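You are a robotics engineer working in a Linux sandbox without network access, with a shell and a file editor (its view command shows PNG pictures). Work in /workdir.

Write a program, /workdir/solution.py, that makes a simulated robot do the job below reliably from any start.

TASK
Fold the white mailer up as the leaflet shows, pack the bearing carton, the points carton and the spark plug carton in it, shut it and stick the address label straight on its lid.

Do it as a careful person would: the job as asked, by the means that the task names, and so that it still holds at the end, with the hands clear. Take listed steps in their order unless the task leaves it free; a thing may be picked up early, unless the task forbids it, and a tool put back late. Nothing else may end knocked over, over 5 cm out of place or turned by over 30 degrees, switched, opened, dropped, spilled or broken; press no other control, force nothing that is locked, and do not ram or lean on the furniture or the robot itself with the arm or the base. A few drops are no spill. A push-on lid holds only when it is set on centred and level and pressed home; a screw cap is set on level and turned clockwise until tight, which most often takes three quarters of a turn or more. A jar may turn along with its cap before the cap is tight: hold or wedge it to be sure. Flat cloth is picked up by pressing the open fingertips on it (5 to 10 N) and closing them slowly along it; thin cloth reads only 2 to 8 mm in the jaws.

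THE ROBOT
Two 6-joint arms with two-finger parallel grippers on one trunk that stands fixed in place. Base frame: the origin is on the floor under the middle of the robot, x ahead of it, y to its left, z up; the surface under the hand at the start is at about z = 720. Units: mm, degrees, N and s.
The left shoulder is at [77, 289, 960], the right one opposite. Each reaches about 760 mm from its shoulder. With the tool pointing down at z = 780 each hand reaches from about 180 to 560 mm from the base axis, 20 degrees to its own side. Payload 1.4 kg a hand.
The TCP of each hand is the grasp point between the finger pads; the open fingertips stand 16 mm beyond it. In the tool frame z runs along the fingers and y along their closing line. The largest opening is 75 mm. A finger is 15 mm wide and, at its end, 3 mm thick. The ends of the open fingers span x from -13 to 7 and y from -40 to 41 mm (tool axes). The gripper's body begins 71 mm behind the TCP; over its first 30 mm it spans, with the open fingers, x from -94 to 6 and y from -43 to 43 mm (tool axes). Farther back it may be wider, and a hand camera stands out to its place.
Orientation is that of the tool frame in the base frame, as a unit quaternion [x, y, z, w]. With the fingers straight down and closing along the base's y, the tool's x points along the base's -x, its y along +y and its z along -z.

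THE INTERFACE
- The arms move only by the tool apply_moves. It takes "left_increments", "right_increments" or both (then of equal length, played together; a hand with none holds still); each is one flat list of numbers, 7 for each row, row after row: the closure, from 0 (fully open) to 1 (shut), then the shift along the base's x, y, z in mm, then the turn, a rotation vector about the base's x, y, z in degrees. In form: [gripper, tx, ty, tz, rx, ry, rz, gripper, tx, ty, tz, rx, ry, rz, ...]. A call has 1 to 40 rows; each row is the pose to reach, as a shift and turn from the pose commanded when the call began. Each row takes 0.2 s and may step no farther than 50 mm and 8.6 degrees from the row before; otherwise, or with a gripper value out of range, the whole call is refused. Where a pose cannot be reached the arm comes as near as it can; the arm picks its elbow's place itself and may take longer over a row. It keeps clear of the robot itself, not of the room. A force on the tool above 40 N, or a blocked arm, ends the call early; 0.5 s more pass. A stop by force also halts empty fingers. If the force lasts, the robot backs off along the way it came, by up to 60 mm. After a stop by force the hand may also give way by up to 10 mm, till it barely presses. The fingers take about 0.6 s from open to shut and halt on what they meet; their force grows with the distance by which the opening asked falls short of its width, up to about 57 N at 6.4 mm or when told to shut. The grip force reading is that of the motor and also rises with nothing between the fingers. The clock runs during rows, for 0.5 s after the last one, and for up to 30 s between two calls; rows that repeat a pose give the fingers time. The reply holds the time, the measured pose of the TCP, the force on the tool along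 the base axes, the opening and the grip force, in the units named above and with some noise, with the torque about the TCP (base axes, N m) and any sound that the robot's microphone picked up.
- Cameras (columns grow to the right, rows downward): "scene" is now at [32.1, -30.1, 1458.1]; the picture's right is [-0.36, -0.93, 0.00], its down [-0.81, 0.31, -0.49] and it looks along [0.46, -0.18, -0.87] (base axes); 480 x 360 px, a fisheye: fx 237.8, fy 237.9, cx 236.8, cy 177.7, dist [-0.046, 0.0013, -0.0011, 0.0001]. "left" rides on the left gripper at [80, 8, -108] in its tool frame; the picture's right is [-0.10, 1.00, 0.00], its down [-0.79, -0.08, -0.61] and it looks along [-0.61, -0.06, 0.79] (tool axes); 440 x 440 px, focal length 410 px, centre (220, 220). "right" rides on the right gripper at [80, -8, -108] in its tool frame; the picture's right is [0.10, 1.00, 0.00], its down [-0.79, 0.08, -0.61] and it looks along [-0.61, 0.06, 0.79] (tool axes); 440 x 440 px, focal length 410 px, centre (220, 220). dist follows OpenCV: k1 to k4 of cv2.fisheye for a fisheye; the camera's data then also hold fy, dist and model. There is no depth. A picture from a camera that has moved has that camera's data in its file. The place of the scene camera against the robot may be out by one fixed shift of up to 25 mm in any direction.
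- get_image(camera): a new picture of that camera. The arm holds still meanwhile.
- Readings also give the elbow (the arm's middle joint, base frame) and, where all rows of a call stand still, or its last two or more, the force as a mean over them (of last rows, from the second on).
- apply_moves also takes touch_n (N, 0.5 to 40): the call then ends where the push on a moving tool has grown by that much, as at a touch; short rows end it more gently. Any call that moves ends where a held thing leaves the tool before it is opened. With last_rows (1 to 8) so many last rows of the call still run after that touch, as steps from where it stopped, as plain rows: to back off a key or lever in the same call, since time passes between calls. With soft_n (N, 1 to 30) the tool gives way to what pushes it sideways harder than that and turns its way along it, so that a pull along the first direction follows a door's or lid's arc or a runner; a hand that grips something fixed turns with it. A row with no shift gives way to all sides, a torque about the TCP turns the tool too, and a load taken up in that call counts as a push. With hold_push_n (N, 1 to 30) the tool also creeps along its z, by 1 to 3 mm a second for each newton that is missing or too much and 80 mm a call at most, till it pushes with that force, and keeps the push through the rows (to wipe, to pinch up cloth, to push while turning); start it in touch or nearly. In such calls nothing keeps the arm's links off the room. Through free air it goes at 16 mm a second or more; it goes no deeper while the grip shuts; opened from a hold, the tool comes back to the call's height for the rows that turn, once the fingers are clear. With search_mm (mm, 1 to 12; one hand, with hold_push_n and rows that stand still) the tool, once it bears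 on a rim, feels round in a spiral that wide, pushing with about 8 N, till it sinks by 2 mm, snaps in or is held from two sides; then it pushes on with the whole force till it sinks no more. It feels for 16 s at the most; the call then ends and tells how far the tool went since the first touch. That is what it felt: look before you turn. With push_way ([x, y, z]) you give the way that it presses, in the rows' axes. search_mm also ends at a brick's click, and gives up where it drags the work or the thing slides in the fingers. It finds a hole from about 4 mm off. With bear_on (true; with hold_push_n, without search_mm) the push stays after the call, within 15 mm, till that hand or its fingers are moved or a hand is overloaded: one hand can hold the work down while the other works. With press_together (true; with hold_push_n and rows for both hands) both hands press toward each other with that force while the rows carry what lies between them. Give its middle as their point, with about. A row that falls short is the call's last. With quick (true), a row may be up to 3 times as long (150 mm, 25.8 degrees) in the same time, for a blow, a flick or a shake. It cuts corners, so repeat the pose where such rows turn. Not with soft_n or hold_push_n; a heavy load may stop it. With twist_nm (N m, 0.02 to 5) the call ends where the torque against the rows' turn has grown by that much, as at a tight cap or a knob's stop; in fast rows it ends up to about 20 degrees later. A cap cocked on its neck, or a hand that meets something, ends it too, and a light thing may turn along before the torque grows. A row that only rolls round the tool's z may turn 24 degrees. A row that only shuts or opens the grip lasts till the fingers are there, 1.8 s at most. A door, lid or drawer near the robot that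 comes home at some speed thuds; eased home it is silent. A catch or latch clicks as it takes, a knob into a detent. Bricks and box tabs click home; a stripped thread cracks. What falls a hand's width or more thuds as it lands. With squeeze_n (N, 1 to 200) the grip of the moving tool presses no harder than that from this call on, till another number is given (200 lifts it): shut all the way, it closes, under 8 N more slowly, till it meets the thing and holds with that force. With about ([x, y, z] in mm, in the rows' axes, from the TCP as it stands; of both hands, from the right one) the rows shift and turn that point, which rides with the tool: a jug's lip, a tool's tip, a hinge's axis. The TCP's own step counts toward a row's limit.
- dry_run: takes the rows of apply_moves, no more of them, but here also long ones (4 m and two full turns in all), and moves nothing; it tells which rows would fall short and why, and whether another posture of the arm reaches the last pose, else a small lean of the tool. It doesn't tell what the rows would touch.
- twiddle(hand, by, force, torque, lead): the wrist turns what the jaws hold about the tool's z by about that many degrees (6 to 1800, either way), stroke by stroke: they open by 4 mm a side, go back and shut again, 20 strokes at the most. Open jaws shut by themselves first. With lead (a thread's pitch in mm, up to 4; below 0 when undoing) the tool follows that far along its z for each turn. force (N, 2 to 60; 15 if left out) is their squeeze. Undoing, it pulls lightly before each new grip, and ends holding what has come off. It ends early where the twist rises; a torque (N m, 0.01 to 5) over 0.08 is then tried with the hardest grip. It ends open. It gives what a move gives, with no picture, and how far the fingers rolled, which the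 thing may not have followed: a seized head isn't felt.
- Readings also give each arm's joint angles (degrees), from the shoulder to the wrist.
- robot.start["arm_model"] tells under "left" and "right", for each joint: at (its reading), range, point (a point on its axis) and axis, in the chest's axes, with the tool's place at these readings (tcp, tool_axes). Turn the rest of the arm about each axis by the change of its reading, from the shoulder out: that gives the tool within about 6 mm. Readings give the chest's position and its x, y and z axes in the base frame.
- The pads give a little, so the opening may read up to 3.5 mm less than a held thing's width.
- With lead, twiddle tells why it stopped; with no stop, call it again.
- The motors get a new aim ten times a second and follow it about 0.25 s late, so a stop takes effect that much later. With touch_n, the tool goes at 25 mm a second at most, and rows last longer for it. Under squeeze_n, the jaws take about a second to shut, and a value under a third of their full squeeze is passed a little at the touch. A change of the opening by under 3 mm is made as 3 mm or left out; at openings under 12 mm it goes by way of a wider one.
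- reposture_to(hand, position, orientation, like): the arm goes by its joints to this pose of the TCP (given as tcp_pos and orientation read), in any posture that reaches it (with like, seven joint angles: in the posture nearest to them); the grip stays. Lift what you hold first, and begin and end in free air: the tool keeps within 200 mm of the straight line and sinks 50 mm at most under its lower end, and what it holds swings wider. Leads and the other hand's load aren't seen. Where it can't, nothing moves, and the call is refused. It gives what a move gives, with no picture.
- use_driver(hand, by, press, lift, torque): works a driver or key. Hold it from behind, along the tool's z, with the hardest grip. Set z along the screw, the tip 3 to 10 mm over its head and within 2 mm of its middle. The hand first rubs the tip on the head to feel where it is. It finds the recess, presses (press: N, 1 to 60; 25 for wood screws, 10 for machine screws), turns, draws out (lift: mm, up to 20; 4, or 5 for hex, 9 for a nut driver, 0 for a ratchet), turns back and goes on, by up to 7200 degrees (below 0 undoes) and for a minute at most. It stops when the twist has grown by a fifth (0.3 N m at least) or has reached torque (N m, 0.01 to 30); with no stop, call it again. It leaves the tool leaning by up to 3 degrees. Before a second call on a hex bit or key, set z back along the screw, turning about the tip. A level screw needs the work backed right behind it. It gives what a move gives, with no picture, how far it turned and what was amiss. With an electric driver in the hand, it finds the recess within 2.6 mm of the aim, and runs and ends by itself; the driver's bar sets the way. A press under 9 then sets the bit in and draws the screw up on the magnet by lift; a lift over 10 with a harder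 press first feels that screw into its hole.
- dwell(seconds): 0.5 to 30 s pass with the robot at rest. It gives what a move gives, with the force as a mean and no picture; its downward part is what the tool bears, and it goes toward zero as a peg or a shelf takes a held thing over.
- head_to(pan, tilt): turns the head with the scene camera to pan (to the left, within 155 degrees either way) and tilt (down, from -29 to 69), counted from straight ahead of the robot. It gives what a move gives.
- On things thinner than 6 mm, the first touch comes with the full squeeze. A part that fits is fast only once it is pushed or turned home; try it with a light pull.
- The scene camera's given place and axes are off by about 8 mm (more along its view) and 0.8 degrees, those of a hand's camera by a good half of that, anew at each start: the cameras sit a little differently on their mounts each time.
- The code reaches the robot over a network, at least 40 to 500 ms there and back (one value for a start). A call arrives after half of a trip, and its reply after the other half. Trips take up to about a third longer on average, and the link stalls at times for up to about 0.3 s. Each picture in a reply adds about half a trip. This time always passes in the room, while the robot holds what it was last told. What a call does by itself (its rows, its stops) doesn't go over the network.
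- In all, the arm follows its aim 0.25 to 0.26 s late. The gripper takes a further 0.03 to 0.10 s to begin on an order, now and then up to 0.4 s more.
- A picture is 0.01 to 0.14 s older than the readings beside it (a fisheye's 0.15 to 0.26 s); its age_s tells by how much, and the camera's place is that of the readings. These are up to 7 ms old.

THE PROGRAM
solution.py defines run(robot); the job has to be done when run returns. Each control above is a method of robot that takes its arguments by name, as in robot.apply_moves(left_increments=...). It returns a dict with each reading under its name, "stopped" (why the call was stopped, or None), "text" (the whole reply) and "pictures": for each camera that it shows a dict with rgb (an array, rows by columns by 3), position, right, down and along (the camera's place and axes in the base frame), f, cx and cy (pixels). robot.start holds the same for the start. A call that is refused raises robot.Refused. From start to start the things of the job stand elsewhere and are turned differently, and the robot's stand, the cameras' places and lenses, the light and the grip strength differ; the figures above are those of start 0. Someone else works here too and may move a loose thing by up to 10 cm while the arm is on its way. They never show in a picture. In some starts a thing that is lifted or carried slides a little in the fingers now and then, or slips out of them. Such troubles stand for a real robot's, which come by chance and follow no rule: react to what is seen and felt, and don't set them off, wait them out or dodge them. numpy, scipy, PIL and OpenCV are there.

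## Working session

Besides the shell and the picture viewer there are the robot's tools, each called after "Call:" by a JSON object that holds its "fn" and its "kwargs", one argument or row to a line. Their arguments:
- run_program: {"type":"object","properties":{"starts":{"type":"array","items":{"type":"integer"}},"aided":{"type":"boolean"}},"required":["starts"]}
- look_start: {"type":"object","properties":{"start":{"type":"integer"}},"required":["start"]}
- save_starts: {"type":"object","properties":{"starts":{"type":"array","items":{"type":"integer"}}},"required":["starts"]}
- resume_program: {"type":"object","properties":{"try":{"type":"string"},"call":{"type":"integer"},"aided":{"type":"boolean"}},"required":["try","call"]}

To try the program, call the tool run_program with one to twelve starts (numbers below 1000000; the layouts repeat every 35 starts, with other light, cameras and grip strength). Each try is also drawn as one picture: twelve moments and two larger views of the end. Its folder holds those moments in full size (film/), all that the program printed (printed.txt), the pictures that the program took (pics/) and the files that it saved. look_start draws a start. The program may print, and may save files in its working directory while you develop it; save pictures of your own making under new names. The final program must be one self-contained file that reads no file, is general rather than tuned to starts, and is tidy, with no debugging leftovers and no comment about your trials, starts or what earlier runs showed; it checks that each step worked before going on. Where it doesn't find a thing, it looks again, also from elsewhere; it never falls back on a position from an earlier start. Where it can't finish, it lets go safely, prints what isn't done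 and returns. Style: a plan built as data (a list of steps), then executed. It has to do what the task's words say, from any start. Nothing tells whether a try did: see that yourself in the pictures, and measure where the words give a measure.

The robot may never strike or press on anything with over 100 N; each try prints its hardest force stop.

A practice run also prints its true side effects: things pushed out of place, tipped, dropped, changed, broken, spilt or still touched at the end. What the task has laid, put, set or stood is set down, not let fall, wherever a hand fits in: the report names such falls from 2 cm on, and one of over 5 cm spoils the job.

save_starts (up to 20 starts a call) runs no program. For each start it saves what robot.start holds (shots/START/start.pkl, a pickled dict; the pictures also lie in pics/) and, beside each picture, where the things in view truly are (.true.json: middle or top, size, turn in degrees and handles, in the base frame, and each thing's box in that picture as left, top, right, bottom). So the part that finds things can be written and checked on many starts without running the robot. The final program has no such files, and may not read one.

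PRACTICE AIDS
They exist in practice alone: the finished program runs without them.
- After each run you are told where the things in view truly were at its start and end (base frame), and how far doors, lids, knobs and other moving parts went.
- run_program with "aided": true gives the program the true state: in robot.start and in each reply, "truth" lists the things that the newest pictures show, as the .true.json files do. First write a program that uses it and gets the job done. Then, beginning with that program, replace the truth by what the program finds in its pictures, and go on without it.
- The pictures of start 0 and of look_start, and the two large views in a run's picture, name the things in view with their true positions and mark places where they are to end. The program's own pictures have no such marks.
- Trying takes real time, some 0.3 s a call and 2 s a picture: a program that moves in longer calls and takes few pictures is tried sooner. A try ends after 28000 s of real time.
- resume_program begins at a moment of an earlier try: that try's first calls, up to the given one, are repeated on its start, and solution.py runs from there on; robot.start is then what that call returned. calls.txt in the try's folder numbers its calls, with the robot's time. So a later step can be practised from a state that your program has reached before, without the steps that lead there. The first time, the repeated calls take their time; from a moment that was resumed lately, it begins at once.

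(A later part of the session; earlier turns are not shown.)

```bash
cd /workdir && cat src/f_fold.py
```

```text
# ---------------------------------------------------------------- folding

OUT, BACK = np.array([-1.0, 0, 0]), np.array([0, 1.0, 0])


def prise(job, arm, panel, reach, along, lean, camera, angle, squeeze, press):
    """Lifts a panel's edge off the table: one finger stands behind its crease, the other closes on its edge."""
    hinge, behind = crease(panel, {}), 9
    span = min(reach + behind + 10, OPEN + 4)

    def pose(a, span=None, height=0):
        chord = np.array([reach * cos(a) + behind, reach * sin(a) - CARD])
        return (hinge @ shift(-behind, along, CARD / 2 + height + 5 * abs(sin(lean)))
                @ ry(-np.degrees(np.arctan2(chord[1], chord[0])))
                @ tool(((span or np.linalg.norm(chord)) / 2, 0, 0), (0, sin(lean), -cos(lean)), (0, camera, 0)))

    def push(down, lift):
        standing = rotate(hinge, (0, (down - lift) * sin(lean / 3.5), -down))
        return np.r_[standing + lift * UP, np.cross(rotate(hinge, (-(reach + behind) / 2, 0, 0)), standing - lift * UP)]

    job.swing(arm, Way(pose(0, span, 80), span - 4))
    job.confirm()
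    job.move(arm, pose(0, span, 8))
    job.rig.settle(arm)
    job.move(arm, pose(0, span), Way(push=push(press / 1.6, -press / 5.5)), speed=25)
    job.move(arm, Way(pose(0, reach + behind + 3), reach + behind - 4), speed=25, squeeze_n=squeeze)
    job.rig.grip(arm, 0, squeeze)
    job.move(arm, *[Way(pose(a), push=push(press, 3)) for a in steps(0, angle, 6)], speed=25)
    job.rig.wait(8)
    #@ brief(job,'prised',arm,'','fW','Llidwing','LinW','LWtop','RinW','RWtop')
    job.move(arm, Way(push=push(8, 0)), speed=50)
    job.rig.grip(arm, span - 4)
    job.move(arm, SLACK, pose(angle * 0.75, span, 12), pose(angle / 3, span, 60), speed=50)
    job.stand_off(arm)


def prise_side(job, arm):
    prise(job, arm, "left inner", 59.2, 0, -20, 1, 44, squeeze=11, press=22)


def prise_front(job, arm):
    prise(job, arm, "front", 61, -45, 0, -1, 28, squeeze=11, press=26)


def prise_wing(job, arm):
    prise(job, arm, "left wing", 52.2, -186, -38, 1, 40, squeeze=8, press=18)


def hold_down(job, arm, point, width, lean, force=19):
    """Holds the mailer down at a point of its floor with a hand whose fingers run down along lean."""
    along = np.r_[lean, -np.sqrt(1 - np.dot(lean, lean))]
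    aside = -unit(np.r_[lean, 0])
    pose = lambda height, back=0: tool(np.r_[point, height] + back * aside, along, aside)
    job.swing(arm, Way(pose(100, 20), width))
    job.move(arm, pose(55), pose(14, -6))
    job.rig.settle(arm)
    job.move(arm, pose(5), Way(push=force * np.r_[0.4 * along[:2], -1]), speed=40)
    job.confirm()
    return lambda: job.move(arm, SLACK, pose(20, 3), pose(70, 40), pose(120, 55), shift(x=-210) @ pose(130, 55))


def hold_floor(job, arm, x):
    """Holds a mailer whose front and back walls stand down by its floor, with shut fingers."""
    pose = lambda height=0: shift(x, 0, 3 + height) @ heading(60, 57, 150)
    job.swing(arm, Way(pose(10) @ shift(z=-130), 0))
    job.confirm()
    job.move(arm, pose(10) @ shift(z=-130), pose(10))
    job.rig.settle(arm)
    job.move(arm, pose(), Way(push=(1, 1, -17)), speed=40)
    job.confirm()
    return lambda: job.move(arm, SLACK, pose(10), pose(10) @ shift(z=-130))


def fold_front(job, arm, top=155):
    hinge = crease("front", {})

    def fork(a, out=0, height=0):
        tilt = np.interp(a, (15, 70), (30, 14))
        along = unit((-sin(tilt), np.clip((a - 20) / 160, 0, 0.7), -cos(tilt)))
        point = apply(ry(-a), (61, -45, -1.4)) + 11 * along if a < 90 - tilt else apply(ry(-a), (50, -45, -1.4))
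        return hinge @ by_finger(tool(point + [out, 0, height], along, (0, -1, 0)), (1, 0, 0), 24)

    inward = lambda a, force: rotate(hinge @ ry(-a), force * UP)
    release = hold_down(job, job.other(arm), (-50, 55), OPEN, (sin(42), 0))
    job.swing(arm, Way(fork(11, 16, 60), 24))
    job.move(arm, fork(11, 16))
    job.rig.settle(arm)
    job.move(arm, fork(11), Way(fork(20), push=inward(20, 3.5)), speed=30)
    #@ job.assume=lambda s:{'front':20+s*(top-20)}; TOUCH.add('front')
    job.follow(arm, *[Way(fork(a), push=inward(a, np.interp(a, (20, 140), (3.5, 5.5)))) for a in (*steps(20, top, 10), top)], most=8)
    #@ brief(job,'front',arm,'left','fW')
    job.rig.wait(10)
    #@ job.assume=lambda s:{'front':top-s*(top-80)}
    job.move(arm, *[Way(fork(a), push=(0, 0, 0)) for a in steps(top, 80, 12)], speed=60)
    #@ job.assume={'front':93}
    job.move(arm, fork(80, height=70))
    job.angles["front"] = 93
    release()
    job.stand_off(*job.arms)


def fold_back(job, arm, top=155):
    """The back wall has no free edge, so it is raised by the lid's left wing."""
    helper = job.other(arm)
    #@ job.assume={'front':93}; TOUCH.update(['left wing','lid']); K=('fW','bW','lid','Llidwing')

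    def angles(a):
        return {"back": a, "left wing": np.interp(a, (0, 45, 90, 125), (28, 22, 10, -12)),
                "lid": np.interp(a, (0, 15, 45, 60, 138, 165), (0, 11, 11, 7, 7, -30))}

    def jaws(a, point, dip, skew, width):
        """The jaws round the wing, with the lower finger's tip at a point of the lid's frame."""
        lid = folded("lid", angles(a))
        along = rotate(lid, (cos(skew) * cos(dip), sin(skew), -cos(skew) * sin(dip)))
        normal = rotate(lid, (sin(dip), 0, cos(dip)))
        return by_finger(tool(apply(lid, point), along, np.cross(along, normal)), -normal, width - 3)

    def fork(a):
        x, y, z, dip, skew, width = (np.interp(a, (4, 15, 35, 56), values) for values in (
            (-92, -90, -90, -90), (198, 196, 190, 184), (-6, -4, -3, -2), (38, 32, 24, 22), (20, 15, 0, -22), (28, 22, 16, 14)))
        return Way(jaws(a, (x, y, z), dip, skew, width), width, rotate(rx(a), 2.8 * UP))

    pinch = lambda a, dip=None: jaws(a, (-90, 184, -1), angles(a)["left wing"] if dip is None else dip, -22, 3)

    def raised(a):
        radial = rotate(rx(a + 4), BACK)
        return Way(pinch(a), 0, rotate(rx(a + 4), 3.2 * UP) - np.interp(a, (56, 75, 95), (0, 2, 11)) * radial, loose=radial)

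    def lowered(a, share=1.0, dip=None):
        return Way(pinch(a, dip), 0, share * np.array([0, -0.8, -np.interp(a, (100, 138), (11, 7))]), loose=UP)

    release = hold_down(job, helper, (5, 0), OPEN, (0, sin(38)))
    #@ job.assume={'front':93,'left wing':14}
    entry = [jaws(0, (x, y, z), dip, 20, 30) for x, y, z, dip in (
        (-156, 184, 2.5, 50), (-134, 186, 2.5, 48), (-122, 188, 2.5, 46), (-114, 190, 3, 42), (-106, 193, 4, 40),
        (-99, 196, 5, 38), (-94, 198, 6, 38))]
    job.swing(arm, Way(shift(z=60) @ entry[0], 30))
    job.move(arm, shift(z=3) @ entry[0])
    job.rig.settle(arm)
    job.move(arm, *entry[:2], speed=30)
    #@ brief(job,'under',arm,'left',*K); job.assume=None
    job.follow(arm, *entry[2:], speed=40)
    #@ job.assume=lambda s:{'front':93,**angles(56*s)}
    job.follow(arm, *map(fork, [*steps(0, 16, 4), *steps(16, 56, 7)]), most=5)
    #@ job.assume={'front':93,**angles(56)}
    job.move(arm, Way(pinch(56), 8), speed=40)
    job.rig.grip(arm, 0, 30)
    arm.extra = np.zeros(3)
    #@ brief(job,'pinch',arm,'',*K); job.assume=lambda s:{'front':93,**angles(56+39*s)}
    job.follow(arm, *map(raised, steps(56, 95, 7)), most=2)
    #@ job.assume={'front':93,**angles(95)}
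    release()
    #@ job.assume=lambda s:{'front':93,**angles(95+43*s)}
    job.follow(arm, *map(lowered, steps(95, 138, 6.5)), most=2)
    #@ brief(job,'138',arm,'',*K); job.assume={'front':93,**angles(138)}

    def presser(a, force=0, height=0):
        point = apply(folded("back", {"back": a}), (-45, 61.5 + 46, -1 - height))
        return Way(tool(point, (sin(35), -0.15, -cos(35)), OUT), 0, force * unit((0, -0.5 * sin(a), -1)))

    job.angles.update(angles(138))
    job.swing(helper, Way(shift(-110, 0, 60) @ presser(138, height=40).tip, 0))
    job.move(helper, presser(138, height=25))
    job.move(helper, presser(138, 5), speed=40)
    #@ job.assume=lambda s:{'front':93,**angles(138+(top-138)*s)}; TOUCH.add('back')
    job.rig.follow(job.placed({arm: [Way(pinch(a), push=(0, 0, np.interp(a, (138, 155), (-4, 2)))) for a in steps(138, top, 5)],
                               helper: [presser(a, 11) for a in steps(138, top, 5)]}), most=6)
    job.rig.wait(10)
    #@ brief(job,'pressed',helper,'scene',*K); job.assume=lambda s:{'front':93,**angles(top+(138-top)*s)}
    job.rig.move(job.placed({arm: [lowered(138)], helper: [presser(138)]}), speed=40)
    #@ job.assume={'front':93,**angles(138)}
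    job.move(helper, presser(138, height=25), shift(-170, 0, 80) @ presser(138, height=25).tip)
    #@ job.assume=lambda s:{'front':93,**angles(138-48*s)}
    job.move(arm, lowered(125, 0.7, -8), lowered(110, 0.5, -4), lowered(100, 0.3, -2), lowered(92, 0.2, 0), speed=60)
    #@ brief(job,'returned',arm,'',*K); job.assume={'front':93,'back':92}
    job.move(arm, SLACK)
    job.rig.grip(arm, 26)
    job.draw_back(arm, 75, speed=60)
    job.angles.update(back=92, lid=0)
    job.stand_off(*job.arms)


STANDING = {"front": 90, "back": 90}


EAR_SWEEPS = {      # the ear's angle, and the fingers' heading as they push it
    "left back ear": ((-40, 5, 42, 75), (20, -5, 40, 75), (50, 10, 38, 90), (80, 28, 32, 102), (135, 48, 30, 118), (165, 58, 30, 132)),
    "left front ear": ((-65, 50, 65, 70), (-10, 60, 58, 70), (50, 32, 52, 45), (110, 2, 55, 15), (165, -28, 50, -28))}


def fold_ear(job, arm, name, first, top=165):
    """Sweeps an ear into the mailer with shut fingers."""
    def stick(a, back=0):
        point = apply(folded(name, {**STANDING, name: a}), (-141, 92 if "back" in name else -92, -5))
        return shift(*point) @ heading(*between(a, EAR_SWEEPS[name])) @ shift(z=-back)

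    #@ K=('LfE','LbE','RfE','RbE','bW','fW'); sd=arm.name; nm=name.replace('left',sd); TOUCH.add(nm); base=dict(job.assume)
    job.move(arm, Way(stick(first, 60), 0), stick(first))
    #@ job.assume=lambda s:{**base,nm:max(base[nm],first+s*(top-first))}
    job.follow(arm, *map(stick, steps(first, top, 15)), most=3)
    job.rig.wait(8)
    #@ brief(job,name[5:],arm,arm.name,*K); job.assume=lambda s:{**base,nm:max(95,top-s*(top-70))}
    job.move(arm, *[Way(stick(a), push=(0, 0, 0)) for a in steps(top, 70, 20)])
    #@ job.assume={**base,nm:95}
    job.move(arm, stick(70, 80))


def right_walls(job, arm):
    """Folding the ears pushes the front and back walls out; this pushes them upright again."""
    #@ K=('LfE','LbE','RfE','RbE','bW','fW','lid'); TOUCH.update(['front','back'])
    for sign, facing in ((-1, heading(20, 50, 45)), (1, heading(-3, 40, 52))):
        stick = lambda y, back=0: shift(-88, sign * y, 40) @ facing @ shift(z=-back)
        job.move(arm, stick(82, 90), stick(82))
        job.move(arm, stick(62), Way(push=(0, -sign * 1.5, 0)), speed=40)
        #@ brief(job,'nudged',arm,'',*K)
        job.move(arm, Way(stick(80), push=(0, 0, 0)), stick(80, 90))
    #@ brief(job,'walls',arm,'',*K)


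def fold_ears(job, arm):
    #@ job.assume=dict(job.angles)
    release = hold_floor(job, job.other(arm), -12)
    job.swing(arm, Way(shift(-220, 55, 140) @ heading(10, 45, 70), 0))
    fold_ear(job, arm, "left back ear", -38)
    fold_ear(job, arm, "left front ear", -65)
    job.angles.update({arm.name + " front ear": 92, arm.name + " back ear": 92})
    release()
    job.stand_off(*job.arms)


def fold_side(job, arm):
    """Raises the side wall at the arm's side, rolls it over the ears and clicks its tabs home."""
    def jaws(x, z, tilt, lean, width):
        """The inner finger's tip is at x and z; with a tilt, the outer finger's is lower."""
        T = tool((x, 0, z), (sin(tilt) * cos(lean), sin(lean), -cos(tilt) * cos(lean)), -BACK)
        return T @ shift(0, np.sign(T[:3, 1] @ OUT) * width / 2, 0)

    def pushing(outer, top, inner, reach, force, drag=0.0):
        panel = folded("left inner", {"left outer": outer, "left top": top, "left inner": inner})
        x, _, z = apply(panel, (-171 - reach, 0, -2))
        tilt, lean, width = between(outer, ((0, 45, 0, 0), (20, 42, 2, 0), (50, 35, 14, 20), (90, 25, 28, 52)))
        return Way(jaws(x, z, tilt, lean, width), width, rotate(panel, (-drag, 0, force)))

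    def astride(z, force):
        x, tilt = between(z, ((20, -90, 0), (26, -79, 5), (32, -70, 10), (40, -63, 16), (50, -59, 22), (70, -58, 25)))
        width = (x + 105) / cos(tilt)
        return Way(jaws(x, z, tilt, 28, width), width, (np.interp(z, (25, 55), (0, 3.5)), 0.25 * force, -force))

    def finger():
        return apply(inv(job.frame) @ arm.tip, [(0, -arm.opening / 2, 0), (0, arm.opening / 2, 0)])[:, ::2].dot(
            np.diag([arm.side, 1])).max(0)

    #@ K=[k.replace('L',arm.name[0].upper()) for k in ('LoutW','LWtop','LinW','bW','fW')]; sd=arm.name; TOUCH.update([sd+' inner',sd+' outer',sd+' top'])
    #@ A=lambda f,t,i:{k.replace('left',sd):v for k,v in {**STANDING,'left outer':f,'left top':t,'left inner':i,'left front ear':90,'left back ear':90}.items()}; job.assume=A(0,0,19)
    entry = lambda x, height=0: Way(jaws(x, 4 + height, 45, 0, 0), 0)
    first = job.angles.get(job.other(arm).name + " outer", 0) < 45
    release = hold_floor(job, job.other(arm), -40 if first else -14)
    if first:
        job.swing(arm, Way(shift(-130, -120, 120) @ heading(20, 50, 45), 0))
        right_walls(job, arm)
    job.swing(arm, entry(-245, 80))
    job.move(arm, entry(-245, 4))
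    job.rig.settle(arm)
    job.move(arm, entry(-213), speed=40)
    #@ job.assume=lambda s:A(90*s,5,25)
    job.follow(arm, *[pushing(a, 5, 25, np.interp(a, (40, 90), (32, 20)), 2.2) for a in (0, 5, *range(10, 91, 10))], most=4)
    #@ brief(job,'up',arm,'',*K); job.assume=A(90,15,32)
    job.move(arm, pushing(90, 5, 25, 14, 3))
    job.move(job.other(arm), Way(push=(6, 1, -18)))
    for force in np.arange(7, 18, 1.5):
        job.move(arm, pushing(90, 15, 32, 14, force, 1.5), speed=30)
        job.rig.wait()
        #@ brief(job,'%.1f %s'%(force,finger()),arm,'',*K)
        if finger()[0] > -80 or globals().get("MOCK"):
            break
    else:
        raise Failed("the side wall's top crease doesn't give")
    #@ job.assume=None
    force, z = 5.0, 78.0
    for _ in range(25):
        job.move(arm, astride(z - 7, force), speed=40)
        job.rig.wait()
        sunk, z = z - finger()[1], finger()[1]
        force = np.clip(force + (6 - sunk) / 5, 3, 14)
        #@ brief(job,'%.1f %s'%(force,finger()),arm,'',*K)
        if z < 28 or globals().get('MOCK') and _>6:
            break
    #@ brief(job,'rolled',arm,arm.name,*K)
    job.move(job.other(arm), Way(push=(1, 1, -17)))
    job.rig.wait(6)
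    job.move(arm, Way(jaws(-92, 27, 0, 26, 16), 22, (0, 0, 0)), speed=30)
    job.rig.heard = ""
    job.rig.grip(arm, 0)
    job.rig.grip(arm, 7)
    for force in (8, 14, 20, 24, 28):
        job.move(arm, Way(jaws(-92, 24, 0, 26, 16), push=(0, 0.25 * force, -force)), speed=40)
        job.rig.wait()
        #@ brief(job,'down%d'%force,arm,'',*K)
        if "click" in job.rig.heard:
            break
    job.move(arm, SLACK)
    job.rig.grip(arm, 30)
    job.draw_back(arm, 90)
    job.angles.update({arm.name + " outer": 90, arm.name + " top": 80, arm.name + " inner": 100})
    #@ job.assume=None
    release()
    job.stand_off(*job.arms)
```

```bash
cd /workdir && cat src/g_lid.py src/h_label.py; cat dev/devlib.py dev/off.py dev/build.sh
```

```text
# ---------------------------------------------------------------- the lid

TRAY = {**STANDING, **{side + part: angle for side in ("left ", "right ") for part, angle in (
    ("front ear", 90), ("back ear", 90), ("outer", 90), ("top", 80), ("inner", 100))}}


def hold_side(job, arm):
    """Holds the mailer by its side wall."""
    jaws = lambda height=0: shift(-99.5, -26, 44 + height) @ heading(90, 45, 180)
    job.swing(arm, Way(jaws(70), 40))
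    job.confirm()
    job.move(arm, jaws(70), jaws())
    job.rig.settle(arm)
    job.rig.grip(arm, 0)
    job.move(arm, Way(push=(0, 0, -12)))
    job.confirm()

    def release():
        job.move(arm, SLACK)
        job.rig.grip(arm, 40)
        job.move(arm, jaws(70))
    return release


def at_flap(panel, lid, angle, point, slant, camera, tilt=0):
    """Jaws either side of a flap's plane, at a point of its crease's frame; they point at the crease, but for slant."""
    return crease(panel, {**TRAY, "lid": lid}) @ ry(-angle) @ shift(*point) @ ry(-tilt) @ tool(
        (0, 0, 0), (-cos(slant), sin(slant), 0), (camera * sin(slant), camera * cos(slant), 0))


def turn_flap(job, arm, panel, along, slant, moment, lids):
    """Turns the tuck or a wing in between the fingers, while the lid goes through the given angles."""
    def turned(a, share):
        lid = np.interp(a, (0, 105), lids)
        tip, hinge = at_flap(panel, lid, a, (26, along, 0), slant, 1), crease(panel, {**TRAY, "lid": lid})
        force = 0 * UP if "wing" in panel else rotate(rx(lid), BACK) * (moment + 4 * (lids[0] - lid)) / 120
        torque = -hinge[:3, 1] * moment - np.cross(tip[:3, 3] - apply(hinge, (0, along, 0)), force)
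        return Way(tip, 0, share * np.r_[force, torque])

    #@ nm=panel.replace('left',arm.name); K=('lid','tuck','Llidwing','Rlidwing','fW','bW'); base={**job.assume}; job.assume=base; TOUCH.add(nm)
    start = at_flap(panel, 0, lids[0], (26, along, 0), slant, 1)
    job.swing(arm, Way(start @ shift(z=-80), 50))
    job.move(arm, start)
    job.rig.settle(arm)
    job.move(arm, Way(turned(0, 0).tip, 20), speed=60)
    job.rig.grip(arm, 0)
    #@ brief(job,'pinched',arm,arm.name,*K); job.assume=lambda s:{**base,nm:105*s,'lid':np.interp(s,(0,1),lids)}
    job.follow(arm, *[turned(a, min(1, a / 30)) for a in steps(0, 105, 10)], most=3)
    job.rig.wait(8)
    #@ brief(job,'turned',arm,'scene',*K); job.assume=lambda s:{**base,nm:105-40*s,'lid':np.interp(105-40*s,(0,105),lids)}
    job.move(arm, *[turned(a, (a - 65) / 40) for a in steps(105, 65, 10)])
    #@ job.assume=job.assume(1)
    job.rig.grip(arm, 24)
    job.draw_back(arm, 70)
    #@ brief(job,'let go',arm,'',*K)


def flatten_flap(job, arm, panel, along, slant, camera, force, lids, tilt):
    """Squeezes a flap that has been turned in flat against the lid, so that it keeps more than a right angle."""
    def astride(x, width=44):
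        lid = np.interp(x, (0, 50), lids[::-1])
        inward = -crease(panel, {**TRAY, "lid": lid})[:3, 0]
        return Way(at_flap(panel, lid, 0, (x, along, width / 2 - 5), slant, camera, tilt * (width - 14) / 30), width,
                   inward * force * np.interp(x, (-25, 0, 25, 35), (0.7, 1, 0.3, 0)))

    #@ nm=panel.replace('left',arm.name); K=('lid','tuck','Llidwing','Rlidwing','fW','bW'); base={**job.assume}; job.assume=base; TOUCH.add(nm)
    job.swing(arm, Way(astride(50).tip @ shift(z=-35), 44))
    job.move(arm, astride(50))
    job.rig.settle(arm)
    #@ brief(job,'before',arm,arm.name,*K); job.assume=lambda s:{**base,nm:65+60*s*s,'lid':np.interp(s,(0,.67),lids)}
    job.follow(arm, *map(astride, steps(50, -25, 7)), most=6)
    #@ brief(job,'astride',arm,arm.name,*K); job.assume=None
    job.move(arm, astride(-25, 14), speed=30)
    job.rig.grip(arm, 0)
    job.move(arm, SLACK)
    job.rig.wait(10)
    #@ brief(job,'flat',arm,arm.name,*K)
    job.move(arm, Way(astride(-20, 50).tip, 50), at_flap(panel, lids[1], 0, (50, along, 20), slant, camera, tilt), speed=50)
    #@ job.assume={**base,nm:103,'lid':lids[1]/2}; brief(job,'flap done',arm,'scene',*K)


def fold_wing(job, arm):
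    #@ job.assume={**job.angles}; TOUCH.update([a+b for a in ('left ','right ') for b in ('outer','inner','top','front ear')])
    release = hold_side(job, job.other(arm))
    turn_flap(job, arm, "left wing", -205, 33, 160, (0, 0))
    job.angles[arm.name + " wing"] = 65
    flatten_flap(job, arm, "left wing", -190, 35, -1, 4.5, (0, 0), 0)
    job.angles[arm.name + " wing"] = 103
    job.stand_off(arm)
    release()
    job.stand_off(job.other(arm))


def fold_tuck(job, arm):
    #@ job.assume={**job.angles}
    release = hold_side(job, job.other(arm))
    turn_flap(job, arm, "tuck", 65, -14, 280, (15, -28))
    job.angles["tuck"] = 58
    job.stand_off(arm)
    release()
    job.stand_off(job.other(arm))


def shut_lid(job, arm):
    """Brings the lid down with one finger on it, while the other keeps the tuck turned in."""
    def jaws(lid, point, tilt, slant, width, finger):
        T = at_flap("tuck", lid, 0, point, slant, 1, tilt)
        return T @ shift(0, -finger * np.sign(T[:3, 1] @ rotate(rx(lid), -BACK)) * width / 2, 0)

    def push(lid, along, onto):
        return rotate(crease("tuck", {**TRAY, "lid": lid}), (-along, 0, onto))

    def tucking(tuck):
        lid, tilt, slant, width, along, onto = between(tuck, (
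            (58, -5, 12, -48, 58, 0, 0), (62, 5, 5, -46, 58, 1.5, 0.4), (70, 13, 0, -42, 58, 3, 0.2), (82, 15, -10, -38, 58, 4.3, 0),
            (95, 14, -18, -35, 54, 5.5, -0.3), (113, 14, -26, -35, 48, 6.3, -0.8)))
        point = apply(ry(-tuck), (40, 20, -1.4))
        return Way(jaws(lid, point, tilt, slant, width, 1), width, push(lid, along, onto))

    def astride(lid, width):
        along, onto = between(lid, ((14, 6, 1), (25, 4.5, 2.4), (45, 2.5, 2.7), (70, 1.2, 3)))
        return Way(jaws(lid, (-0.86 * width, 20, -1.4), -26, -35, width, -1), 0, push(lid, along, onto))

    def pressing(lid, depth):
        return Way(jaws(lid, (-depth, 20, -1.4), np.interp(lid, (70, 76, 90), (-26, -40, -57)), -35, 66, -1), 66, push(lid, 0.5, 4))

    #@ K=('lid','tuck','Llidwing','Rlidwing','fW','bW'); base={**TRAY,'tuck':58,'left wing':104,'right wing':104}; job.assume={**base,'lid':-5}; TOUCH.update(['lid','front','tuck'])
    job.swing(arm, Way(shift(-50, 0, 25) @ tucking(58).tip, 58))
    job.confirm()
    job.move(arm, shift(z=14) @ tucking(58).tip)
    job.rig.settle(arm)
    #@ brief(job,'before',arm,arm.name,*K)
    for tuck in (58, 60, 62, 66, *steps(66, 113, 6), 113):
        #@ job.assume={**base,'lid':np.interp(tuck,(58,62,70),(-5,5,14)),'tuck':tuck}
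        job.follow(arm, tucking(tuck), most=3)
        #@ brief(job,'t%d'%tuck,arm,arm.name*int(tuck in(62,113)),*K)
    job.rig.grip(arm, 0, 11)
    job.rig.wait()
    width = arm.opening if not globals().get('MOCK') else 40
    #@ brief(job,'squeezed',arm,arm.name,*K)
    for lid in steps(14, 70, 5):
        #@ job.assume={**base,'lid':lid,'tuck':114}
        job.follow(arm, astride(lid, width), most=3)
        if gap(arm.tip, arm.wanted)[0] > 25:
            raise Failed('the lid jams')
        #@ brief(job,'a%d'%lid,arm,arm.name*int(lid>60),*K)
    job.move(arm, Way(jaws(70, (-0.86 * width, 20, -1.4), -26, -35, width, -1), width), speed=40, squeeze_n=200)
    for lid in (72, *steps(72, 90, 5)):
        #@ job.assume={**base,'lid':lid,'tuck':np.interp(lid,(70,90),(104,90))}
        job.follow(arm, pressing(lid, 0.86 * width), most=3)
        #@ brief(job,'p%d'%lid,arm,arm.name*int(lid<73),*K)
    for force in (6, 9):
        job.move(arm, Way(push=(0, 0, -force)))
        #@ brief(job,'press',arm,'',*K)
    job.rig.wait(10)
    #@ brief(job,'home',arm,'',*K)
    job.move(arm, SLACK, shift(z=80) @ pressing(90, 0.86 * width).tip, speed=40)
    job.angles.update(lid=90, tuck=90)
    job.stand_off(arm)


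# ---------------------------------------------------------------- the label

PINCHED = 14.0                  # the length of the label's free end that is taken between the fingers
LID = 61.5                      # the height of the shut lid
PEEL = ((3, 12, 4), (8, 25, 10), (16, 38, 15), (20, 52, 15), (15, 70, 15), (0, 90, 10))      # ahead, up, more dip
LABEL_PLACE = (17, 0)


def at_label(dip, slant):
    """Jaws over and under a strip that runs along x and dips; they point along it, but for slant."""
    return ry(dip) @ tool((0, 0, 0), (cos(slant), sin(slant), 0), (0, -1, 0))


def laying(job, slant, angle, height=0):
    """The pose at which the label's far end lies on the lid and the rest of it rises at an angle."""
    free = LABEL[0] - PINCHED - 4
    far_end = job.frame @ shift(LABEL_PLACE[0], LABEL_PLACE[1] + LABEL[0] / 2, LID) @ rz(90)
    return far_end @ shift(-free * cos(angle), 0, free * sin(angle) + height) @ at_label(28, slant)


def peel_label(job, arm):
    """Takes the label by its free end and peels it off the feeder. Gives the slant of the fingers on it."""
    def path(label, dip, slant):
        pose = lambda x, z, more=0: label @ shift(PINCHED - LABEL[0] / 2 + x, 0, z) @ at_label(dip + more, slant)
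        return [pose(-42, 30), pose(-22, 3), pose(0, 0)] + [pose(*step) for step in PEEL]

    def merit(dip, slant):
        room = arm.room(*path(job.label, dip, slant), laying(job, slant, 5), laying(job, slant, 38, 30))
        return min(room, 5) - (dip - 30) / 8 - abs(slant - 5) / 20

    job.label = job.find(find_label, "label")
    dip, slant = max(product(range(30, 56, 5), range(-15, 56, 10)), key=lambda choice: merit(*choice))
    job.swing_to(arm, Way(path(job.label, dip, slant)[0], OPEN))
    job.rig.settle(arm)
    view = job.look(arm)
    light = np.minimum(view.light / 2.2, 1)
    seen = max((fit_place(view, light, label_faces, seek(view, [(light, label_faces)], shift(z=z) @ job.label, 14, (-4, 0, 4), 2.0), 6.0)
                for z in (-6, 0, 6)), key=lambda fit: fit[1])
    #@ print('   label',dip,slant,(seen[0]-job.label)[:3,3],round(yaw_of(seen[0])-yaw_of(job.label),1),round(seen[1],2))
    if seen[1] < 0.6:
        raise Moved("the label isn't where it was")
    _, before, grasp, *peel = path(seen[0], dip, slant)
    job.rig.move({arm: [Way(before, 26)]}, 60)
    job.rig.settle(arm)
    job.rig.move({arm: [grasp]}, 30)
    job.rig.settle(arm)
    #@ brief(job,'at label',arm,arm.name)
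    job.rig.grip(arm, 0)
    job.rig.wait(1)
    job.rig.move({arm: peel}, 30)
    #@ brief(job,'peeled',arm,arm.name)
    return slant


def stick_label(job, arm):
    """Lays the label on the lid from its far end on; the other hand presses it down."""
    helper = job.other(arm)
    dab = lambda y, height=0: shift(LABEL_PLACE[0], LABEL_PLACE[1] + y, LID + height) @ heading(-15, 58, 180)
    slant = peel_label(job, arm)
    job.locate()
    job.swing_to(arm, laying(job, slant, 38, 55))
    job.confirm()
    job.rig.move({arm: [laying(job, slant, 38, 55), laying(job, slant, 38, 12)]})
    job.rig.settle(arm, within=0.5)
    #@ brief(job,'above',arm,arm.name)
    for angle in (38, 30, 20, 10, 5):
        job.rig.move({arm: [laying(job, slant, angle)]}, 30)
        job.rig.settle(arm, tries=2)
    job.swing(helper, Way(shift(-135, 10, 25) @ dab(24), 0))
    job.move(helper, dab(24, 20), dab(24, 6))
    job.rig.settle(helper)
    job.move(helper, dab(24), Way(push=(0, 0, -7)), speed=30)
    #@ brief(job,'pressed',helper,helper.name)
    job.rig.grip(arm, 6)
    away = [shift(*rotate(job.frame, way)) @ laying(job, slant, 5) for way in ((0, -15, 5), (0, -35, 15), (110, -45, 60))]
    job.rig.move({arm: away[:2]}, 20)
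    job.rig.move({arm: away[2:]})
    job.stand_off(arm)
    job.move(helper, SLACK, dab(24, 25))
    for y, width in product((36, 18, 0, -18, -36), (0, 40)):
        pose = lambda height: shift(LABEL_PLACE[0], LABEL_PLACE[1] + y, LID + height) @ heading(60, 80, 180)
        job.move(helper, Way(pose(14), width), pose(2), Way(push=-7 * UP), SLACK, pose(14), speed=60)
    job.move(helper, pose(60))
    job.stand_off(helper)


def label_is_on(job, arm):
    """Whether the label's print is seen on the lid, and lies straight."""
    job.swing(arm, Way(shift(-20, -10, LID + 80) @ heading(90, 105, 180), OPEN))
    view = job.look(arm)
    job.stand_off(arm)
    x, y = np.meshgrid(np.arange(-75, 75, 0.5), np.arange(-52, 52, 0.5))
    uv = view.project(apply(job.frame, np.stack([x, y, 0 * x + LID], -1)))
    light = sample(view.light, uv)
    ink = (light < 0.65 * np.median(light)) & (sample(view.free, uv) > 0.99)
    if ink.sum() < 400:
        return False
    lines = lambda a: np.square(np.histogram(y[ink] * cos(a) - x[ink] * sin(a), np.arange(-90, 90, 0.7))[0]).sum()
    skew = max(np.arange(-45, 45, 0.5), key=lines)
    #@ print('   ink',ink.sum(),skew,x[ink].mean(),y[ink].mean())
    return abs(skew) < 8


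import pickle, os, sys, copyreg, time
REAL={}
np.set_printoptions(precision=1,suppress=True,linewidth=200)
class Spy:
    """dev wrapper: counts calls, keeps the newest truth"""
    def __init__(s,robot,n=0): s.r=robot; s.n=n; s.start=robot.start; s.Refused=robot.Refused; s.truth={t['name']:t for t in robot.start.get('truth',[])}; s.last=robot.start
    def __getattr__(s,k):
        def f(**a):
            t0=time.time(); r=getattr(s.r,k)(**a); s.n+=1; s.last=r; REAL[k]=REAL.get(k,0)+time.time()-t0
            s.truth={t['name']:t for t in r.get('truth',[])}
            for key in r:
                if 'sound' in key or 'hear' in key or 'short' in key or 'reach' in key: print('   [%d] %s: %s'%(s.n,key,r[key]))
            for line in r.get('text','').splitlines():
                if re.search('click|thud|heard|crack',line): print('   [%d] TEXT'%s.n,line[:200])
            if r.get('stopped'): print('   [%d] STOP'%s.n,r['stopped'])
            return r
        return f
def _arm(name,d):
    a=Arm.__new__(Arm); a.__dict__.update(d); return a
class P(pickle.Pickler):
    def persistent_id(s,o):
        if isinstance(o,Spy): return 'spy'
        if isinstance(o,(type,type(_arm))) and globals().get(o.__name__) is o: return 'cls:'+o.__name__
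    def reducer_override(s,o):
        if globals().get(type(o).__name__) is type(o) and not isinstance(o,(type,Spy)): return copyreg._reconstructor,(type(o),object,None),o.__dict__
        return NotImplemented
def save(job,name):
    spy=job.rig.robot; job.assume=None
    with open(f'ck_{name}.pkl','wb') as f: P(f).dump((job,spy.n))
    print('CHECKPOINT',name,'call',spy.n)
def restore(robot,run,name):
    spy=Spy(robot)
    class U(pickle.Unpickler):
        def persistent_load(s,pid): return spy if pid=='spy' else globals()[pid[4:]]
    job,spy.n=U(open(f'/workdir/runs/{run}/ck_{name}.pkl','rb')).load()
    for a in job.arms: a.push=np.r_[a.push,np.zeros(6-len(a.push))]; a.extra=getattr(a,'extra',np.zeros(3))
    JOBS[:]=[job]
    return job
JOBS=[]
AB={'left':'L','right':'R','front':'f','back':'b','outer':'out','inner':'in','wall':'W','ear':'E','lid':'lid','wing':'wing','top':'top','tuck':'tuck','flap':''}
def angles(job):
    T=job.rig.robot.truth; s=' '.join(''.join(AB[w] for w in n.split()[2:])+'=%d'%round(t['now']) for n,t in sorted(T.items()) if 'now' in t)
    m=T.get('white mailer')
    return s+(' | %s yaw %.0f tilt %s'%([int(v) for v in m['centre']],m['yaw'],m['tilt']) if m else '')
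def where(job,arm): return '%s %s F%s w%.0f'%(arm.name[0],apply(inv(job.frame),arm.tip[:3,3]),rotate(inv(job.frame),arm.force),arm.opening)
def show(job,label,*cams):
    job.rig.wait()
    for c in cams:
        r=job.rig.call('get_image',camera=c); cv2.imwrite('s_%03d_%s_%s.png'%(job.rig.robot.n,label.replace(' ','_'),c),r['pictures'][c]['rgb'][...,::-1])
    print(f'[{job.rig.robot.n}]',label,*[where(job,a) for a in job.arms if a.tip[2,3]<915 or abs(a.tip[1,3])<400],'|',angles(job))
def brief(job,label,arm,cam,*keys):
    job.rig.wait()
    for c in cam.split():
        r=job.rig.call('get_image',camera=c); cv2.imwrite('s_%03d_%s_%s.png'%(job.rig.robot.n,label.replace(' ','_'),c),r['pictures'][c]['rgb'][...,::-1])
    print(f'[{job.rig.robot.n}]',label,where(job,arm),'g%.0f'%arm.grip_force,*[w for w in angles(job).split() if w.split('=')[0] in keys],angles(job).partition('|')[2].replace(', ',',').replace('yaw ','').replace(' tilt 0','') if keys else '')
_wait=Rig.wait
def _logged(s,seconds=0.5):
    _wait(s,seconds)
    if isinstance(s.robot,Spy):
        with open('log.txt','a') as f:
            for a in s.arms: print(a.side,*a.aim,*a.q,*a.force,*s.robot.last[a.name+'_wrist_torque'],file=f)
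Rig.wait=_logged
import re
def dry(job,arm,tips):
    origin=chain(arm.side,arm.aim)[0]; flat=[]
    for T in tips:
        T=T@inv(TIP); flat+=[1-arm.width/OPEN,*(T[:3,3]-origin[:3,3]),*rotvec(T@inv(origin))]
    return job.rig.robot.dry_run(**{arm.name+'_increments':[float(v) for v in flat]})
def finger(T,toward,width):
    return T@shift(0,-np.sign(T[:3,1]@toward)*(width/2+2),0)
def seen_tip(job,arm):
    v=job.look(arm); f,info,share=match_blank(v,job.frame,6)
    return inv(f)@arm.tip_at(arm.q),share
def now(job,name): return job.rig.robot.truth.get('white mailer '+name,{}).get('now',np.nan)
def quick_carry(job,arm,src,dst,width,z=6):
    rig=job.rig; best=None
    for k in (0,90,180,270):
        for lean in (0,15,30,40):
            G=rz(k)@tool((0,0,z+5*sin(lean)),(sin(lean),0,-cos(lean)),(-1,0,0)); room=min(arm.solve(P@shift(z=h)@G)[1] for P in (src,dst) for h in (0,80))-lean/3
            if best is None or room>best[0]: best=room,G
    G=best[1]; rig.swing({arm:src@shift(z=90)@G}); rig.move({arm:[Way(src@shift(z=30)@G,width=75)]}); rig.settle(arm); rig.move({arm:[src@G]},60)
    rig.send({arm:[(arm.aim,0)]},squeeze_n=8); rig.move({arm:[src@shift(z=60)@G,dst@shift(z=60)@G,dst@shift(z=10)@G]}); rig.move({arm:[dst@G]},30); rig.send({arm:[(arm.aim,75)]},squeeze_n=200); rig.move({arm:[dst@shift(z=90)@G]})
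def true_frame(job):
    t=job.rig.robot.truth.get('white mailer')
    if t and not globals().get('MOCK'): job.frame=on_table(t['centre'][0],t['centre'][1],t['yaw'])
    return job.frame
def ori(az,el,roll): return rz(az)@ry(90+el)@rz(180+roll)
_rmove=Rig.move
def _lmove(s,paths,speed=120.0,**o):
    _rmove(s,paths,speed,**o)
    if isinstance(s.robot,Spy) and not globals().get('MOCK'):
        with open('moves.txt','a') as f:
            B=JOBS[0].frame if JOBS and JOBS[0].frame is not None else np.eye(4)
            print(s.robot.n,*['%s want%s miss%s push%s w%.0f g%.0f'%(a.name[0],apply(inv(B),a.wanted[:3,3]).round(),rotate(inv(B),(a.tip-a.wanted)[:3,3]).round(),rotate(inv(B),a.push[:3]),a.opening,a.grip_force) for a in paths],file=f)
Rig.move=_lmove
NOTE=[]; LEANS=[]
def log_view(job,view,name):
    if globals().get('MOCK'): return
    spy=job.rig.robot; p=spy.last['pictures'][name]
    pickle.dump(dict(picture=p,pose=view.pose,free=np.packbits(view.free>0),truth=spy.truth,frame=job.frame,angles=job.angles),open('v_%04d_%s.pkl'%(spy.n,name),'wb'))
def short(n): return ''.join(AB[w] for w in n.split())
def true_angles(job):
    out={}
    for n,t in job.rig.robot.truth.items():
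        if 'now' in t: out[' '.join(w for w in n.split()[2:] if w not in('wall','flap') and not(w=='lid' and 'lid ' in n))]=t['now']
    return out
def log_locate(job,frame,angles,share,unsure):
    t=job.rig.robot.truth.get('white mailer'); A=true_angles(job)
    print('[%d] at'%job.rig.robot.n,frame[:2,3].round(),'%.1f'%yaw_of(frame),'share %.2f'%share,'err %s'%np.r_[frame[:2,3]-t['centre'][:2],wrap(yaw_of(frame)-t['yaw'])] if t else '',
          *['%s=%.0f%s'%(short(n),a,'/%.0f'%A[n] if n in A else '') for n,a in angles.items() if n in unsure or abs(a-A.get(n,a))>6])
def log_map(job,view):
    im=np.dstack([view.plan(view.rgb[...,k]) for k in (2,1,0)]).astype(np.uint8); im[job.clutter,2]=255; im[job.table&~grown(job.table,-1)]=(255,0,255)
    for c in job.cartons: cv2.polylines(im,[cell(laid(c.frame,rectangle(*c.size[:2]))).round().astype(np.int32)],True,(0,255,0))
    cv2.imwrite('map_%d.png'%job.rig.robot.n,im.transpose(1,0,2)[::-1,::-1])
    for n,f in [(c.name,c.frame) for c in job.cartons]+[('address label',job.label)]:
        t=job.rig.robot.truth.get(n); print('   ',n,f[:2,3].round(),round(yaw_of(f)),t and np.r_[f[:2,3]-t['centre'][:2],(yaw_of(f)-t['yaw']+45)%90-45])
STRICT=True
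def play(robot,first=0,last=99,source=None):
    """dev driver: steps first..last, a checkpoint after each"""
    job=restore(robot,*source) if source else Job(Spy(robot)); JOBS[:]=[job]; job.assume={}
    cs=job.cartons; job.cartons=job.all=getattr(job,'all',list(cs)); plan=make_plan(job); job.cartons=cs
    for k,step in list(enumerate(plan))[first:last+1]:
        print('==',k,step.title,time.strftime('%H:%M:%S'),{a:round(b) for a,b in REAL.items()},'cpu %.0f'%time.process_time()); REAL.clear(); LEANS.clear(); job.assume=dict(job.angles)
        ok=carry_out(job,step)
        if LEANS: print('   lean',max(LEANS,key=lambda l:l[1]))
        if not ok: print('GAVE UP',step.title); show(job,'failed','scene','left','right'); return job
        save(job,'s%d'%k)
    return job
import json,glob,pickle,time,sys,re,os
NOTE=[];LEANS=[]
exec(re.sub(r'(?m)^( *)#@ ',r'\1',''.join(open(f).read() for f in sorted(glob.glob('/workdir/src/*.py')))))
np.set_printoptions(precision=1,suppress=True,linewidth=200)
def load(f):
    d=pickle.load(open(f,'rb')); v=View(d['picture']); v.pose=d['pose']; v.free=np.unpackbits(d['free'])[:v.free.size].reshape(v.free.shape).astype(np.float32); v.d=d; return v
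def views(run,name=''): return sorted(glob.glob(f'/workdir/runs/{run}*/v_*{name}*.pkl'))
def draw(v,faces=(),zoom=3,crop=None):
    im=v.rgb[...,::-1].copy(); im[v.free<.5]=im[v.free<.5]*[.5,1,.5]; im=cv2.resize(im,None,fx=zoom,fy=zoom,interpolation=cv2.INTER_CUBIC)
    for T,p in faces: cv2.polylines(im,[(((v.project(laid(T,p))+.5)*zoom-.5)*8).round().astype(np.int32)],True,(255,0,255),1,cv2.LINE_AA,3)
    return im if crop is None else im[crop[1]*zoom:crop[3]*zoom,crop[0]*zoom:crop[2]*zoom]
def sheet(ims,n):
    ims=list(ims); ims+=[0*ims[0]]*(-len(ims)%n); cv2.imwrite('/workdir/v/a.png',np.vstack([np.hstack(ims[i:i+n]) for i in range(0,len(ims),n)]))
#!/bin/bash
cd /workdir; cat src/*.py dev/devlib.py dev/shape.py $1 | sed -E 's/^( *)#@ /\1/' > solution.py; python3 -m py_compile solution.py
```

```bash
cd /workdir && for s in 18 0 14 27; do echo "--- $s"; cut -c1-220 runs/075_start$s/printed.txt | head -50; ls runs/075_start$s | head -20; done; cat dev/ed.py; nproc
```

```text
--- 18
== 0 find the things 07:48:45 {} cpu 1
Trouble as I tried to find the things: the label isn't found.
   lean ('right', np.float64(16.55553484752985))
GAVE UP find the things
[29] failed | LfE=0 LinW=0 LWtop=0 RinW=0 | [434, 31, 721] yaw -88 tilt 0
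calls.txt
film
film.png
log.txt
moves.txt
pics
printed.txt
s_027_failed_scene.png
s_028_failed_left.png
s_029_failed_right.png
solution.py
v_0005_scene.pkl
v_0008_left.pkl
v_0011_left.pkl
v_0014_left.pkl
v_0018_right.pkl
v_0021_right.pkl
v_0024_right.pkl
--- 0
== 0 find the things 07:48:45 {} cpu 1
    bearing carton [506. 333.] 5 [10.1 12.8 -5.1]
    points carton [ 349. -423.] 88 [19.2 -1.4  1.6]
    spark plug carton [379. 313.] 9 [11.3 11.3  0.4]
    address label [ 844. -222.] 29 [233.3 196.3  16.7]
   lean ('right', np.float64(16.55553484752985))
CHECKPOINT s0 call 23
== 1 check the arms and cameras 07:49:20 {'head_to': 1, 'apply_moves': 21, 'dwell': 6, 'get_image': 3} cpu 5
   cal left 9 [1.  1.8 1.5 2.2 2.6 4.6 3.  1.8 2.6 1.6 0.6]
   cal right 9 [1.  1.8 1.5 2.2 2.6 4.6 3.  1.8 2.6 1.6 2.  1.1 3.1 1.7 3.3 2.  4.1 1.  1.5 0.6 0.7]
    bearing carton [496. 326.] 5 [ 0.3  5.8 -5.1]
    points carton [ 336. -421.] 87 [5.8 1.1 0.9]
    spark plug carton [370. 307.] 9 [1.7 4.5 0.3]
    address label [ 615. -411.] 12 [ 4.2  6.7 -0.1]
   lean ('left', np.float64(17.20322891581638))
CHECKPOINT s1 call 111
== 2 lay the mailer ready 07:51:28 {'apply_moves': 75, 'dwell': 24, 'get_image': 14} cpu 19
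[114] at [453. -78.] 85.0 share 0.90 err [ 2.8  2.9 -0. ]
   aside bearing carton [496.2 324.6 720. ] 4 -> [480. 360.] 20 left 10 52
   close look bearing carton [ 0.2 -3.   2.4] 7.2 (np.float32(0.68369627), np.float64(0.7886178861788617))
[153] at [453. -78.] 85.0 share 0.90 err [ 2.8  3.1 -0. ]
   aside spark plug carton [375.7 308.  720. ] 7 -> [360. 380.] 40 left 12 24
   close look spark plug carton [-3.7 -3.9  4.5] 2.4 (np.float32(0.48472264), np.float64(0.6453900709219859))
[193] at [453. -78.] 85.0 share 0.90 err [2.9 3.  0. ]
   [201] left hand out of reach, approached as far as the arm can: row 4 (row 4: the arm would meet the robot's body; short by 4.0 mm and 1.0 degrees)
Trouble as I tried to lay the mailer ready: a move was cut short: left hand out of reach, approached as far as the arm can.
GAVE UP lay the mailer ready
[205] failed l [106.3 144.5   4.8] F[-0.7 -0.1 10.7] w0 r [-129.5   -8.1    2.4] F[-0.  -0.   8.4] w0 | bW=0 fW=0 LbE=0 LfE=0 LinW=0 LoutW=0 LWtop=0 lid=0 RbE=0 Rlidwing=0 RoutW=0 RWtop=0 tuck=0 | [450, -82, 721] yaw 85 
calls.txt
ck_s0.pkl
ck_s1.pkl
film
film.png
log.txt
map_111.png
map_23.png
moves.txt
pics
printed.txt
s_203_failed_scene.png
s_204_failed_left.png
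s_205_failed_right.png
solution.py
v_0005_scene.pkl
v_0008_left.pkl
v_0011_left.pkl
v_0014_left.pkl
v_0018_right.pkl
--- 14
== 0 find the things 07:48:44 {} cpu 0
    bearing carton [378. 316.] 168 [-33.4 -10.2   4.3]
    points carton [ 242. -488.] 90 [-20.9 -17.5  -5. ]
    spark plug carton [223. 386.] 135 [-30.1   1.1   0.2]
    address label [ 424. -376.] -33 [-22.9  -6.8   0.8]
CHECKPOINT s0 call 5
== 1 check the arms and cameras 07:48:55 {'head_to': 1, 'apply_moves': 6, 'dwell': 1, 'get_image': 1} cpu 2
   cal left 9 [0.3 1.7 0.9 2.3 1.  2.2 1.9 1.  1.4 1.4 1.2]
   cal right 9 [0.4 1.7 0.9 2.3 1.  2.2 1.9 1.  1.4 1.4 2.3 2.3 1.9 1.6 2.7 1.9 0.6 1.6 1.4 1.2 0.5]
    bearing carton [415. 319.] 171 [ 4.  -7.4  7.1]
    points carton [ 267. -477.] 88 [ 4.1 -6.  -7.4]
    spark plug carton [264. 384.] 136 [11.4 -0.6  0.6]
    address label [ 448. -370.] -34 [ 1.4 -1.3  0.2]
CHECKPOINT s1 call 69
== 2 lay the mailer ready 07:50:37 {'apply_moves': 58, 'dwell': 19, 'get_image': 12} cpu 15
[69] at [319. -20.] -68.2 share 0.94 err [ 4.9 -2.5 -0.2]
   aside bearing carton [415.  318.6 720. ] 171 -> [460. 440.] 20 left 10 52
   close look bearing carton [1.  5.3 1.7] -7.9 (np.float32(0.6733316), np.float64(0.8512396694214877))
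[109] at [319. -20.] -68.2 share 0.94 err [ 4.8 -2.5 -0.2]
   aside spark plug carton [262.5 386.1 720. ] 135 -> [340. 480.] 40 left 12 24
   close look spark plug carton [-1.5 -2.7  3.7] -0.4 (np.float32(0.425819), np.float64(0.7071428571428572))
[143] at [319. -19.] -68.3 share 0.94 err [ 4.9 -2.5 -0.3]
[160] dragged l [-206.9  155.9    6.6] F[ 1.2 -0.6  6.8] w0 g40 
[161] dragged r [51.8 72.9  6.9] F[ 3.6 -1.7  9.1] w0 g41 
[166] at [342.  56.] -66.3 share 0.98 err [ 5.2 -2.4 -0.3]
[184] dragged l [-202.2  181.1    6.3] F[ 3.5 -4.3 11. ] w0 g40 
[185] dragged r [55.2 81.7  5.4] F[ 3.1 -1.7  9.6] w0 g40 
[190] at [381. 136.] -65.8 share 0.99 err [ 5.5 -3.4 -0.8]
[204] dragged l [-144.   114.6    6.5] F[ 3.7 -3.8 11.4] w0 g40 
[205] dragged r [110.8  15.9   6.3] F[ 2.1 -0.6  9.4] w0 g41 
[210] at [388. 152.] -65.3 share 1.00 err [ 5.5 -2.7 -0.3]
[224] dragged l [-127.9  145.1    5.9] F[-0.7 -4.4  9.6] w0 g40 
[225] dragged r [123.7  37.    4.5] F[ 0.8 -2.8  7.5] w0 g41 
[230] at [416. 168.] -67.3 share 0.99 err [ 6.  -3.5 -0.3]
   cal left 7 [0.7 1.7 1.4 2.5 1.  2.3 2.8 1.4 0.7 1.8 2.4 2.3 1.9 1.6 2.7 1.8 0.6 1.6 1.4 0.8 2.6 2.1 4.2 0.7 1.1 1.5 1.1 0.8 0.5]
   cal right 7 [0.4 2.2 1.3 2.3 1.2 2.3 2.8 1.9 0.8 1.8 2.7 1.5 3.2 2.6 3.6 2.3 1.5 2.5 1.2 0.5 2.9 2.1 4.3 0.7 1.3 1.5 1.2 2.  2.3 1.9 3.6 6.  2.  1.8 0.8 0.6]
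    bearing carton [452. 435.] 16 [ 2.7 -6.1 -5.5]
    points carton [ 268. -477.] 87 [ 4.6 -6.1 -7.9]
    spark plug carton [345. 480.] 37 [11.6 -3.8 -4.3]
    address label [ 448. -370.] -34 [ 1.5 -1.   0.1]
CHECKPOINT s2 call 280
== 3 lift the right wall's edge 07:57:12 {'apply_moves': 282, 'dwell': 72, 'get_image': 14} cpu 42
[280] at [417. 169.] -67.3 share 0.99 err [ 6.8 -3.4 -0.3]
[283] at [417. 169.] -67.2 share 0.98 err [ 6.8 -2.7 -0.2]
[293] prised r [193.1   0.6  27.1] F[ 0.2 -3.  19.6] w60 g8 fW=0 LinW=0 RinW=39 RWtop=4  [411,170,722] -67
[299] at [415. 174.] -68.0 share 1.00 err [ 6.3 -2.8  0. ] Rin=17/17
CHECKPOINT s3 call 299
== 4 lift the left wall's edge 07:58:21 {'apply_moves': 54, 'dwell': 13, 'get_image': 1} cpu 44
[302] at [415. 174.] -67.9 share 1.00 err [ 6.4 -2.9  0.1]
[305] at [415. 174.] -67.9 share 1.00 err [ 6.4 -2.9  0.1]
calls.txt
ck_s0.pkl
ck_s1.pkl
ck_s2.pkl
ck_s3.pkl
ck_s4.pkl
ck_s5.pkl
ck_s6.pkl
ck_s7.pkl
film
film.png
log.txt
map_280.png
map_5.png
map_69.png
moves.txt
pics
printed.txt
s_395_front_left.png
s_450_under_left.png
--- 27
== 0 find the things 07:48:45 {} cpu 1
Trouble as I tried to find the things: the label isn't found.
   lean ('right', np.float64(16.55553484752985))
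GAVE UP find the things
[29] failed | fW=0 RfE=0 | [459, 107, 721] yaw -164 tilt 0
calls.txt
film
film.png
log.txt
moves.txt
pics
printed.txt
s_027_failed_scene.png
s_028_failed_left.png
s_029_failed_right.png
solution.py
v_0005_scene.pkl
v_0008_left.pkl
v_0011_left.pkl
v_0014_left.pkl
v_0018_right.pkl
v_0021_right.pkl
v_0024_right.pkl
def sub(f,a,b,n=1):
    f='/workdir/src/'+f+'.py' if '/' not in f else '/workdir/'+f
    s=open(f).read(); assert a in s,(f,a); assert n==0 or s.count(a)==1,(f,a,s.count(a)); open(f,'w').write(s.replace(a,b))
def between(f,a,b,new):
    """replace from the start of a up to the start of b"""
    f='/workdir/src/'+f+'.py' if '/' not in f else '/workdir/'+f
    s=open(f).read(); assert s.count(a)==1,(f,a,s.count(a)); i=s.index(a); j=s.index(b,i+1) if b else len(s); open(f,'w').write(s[:i]+new+s[j:])
2
```

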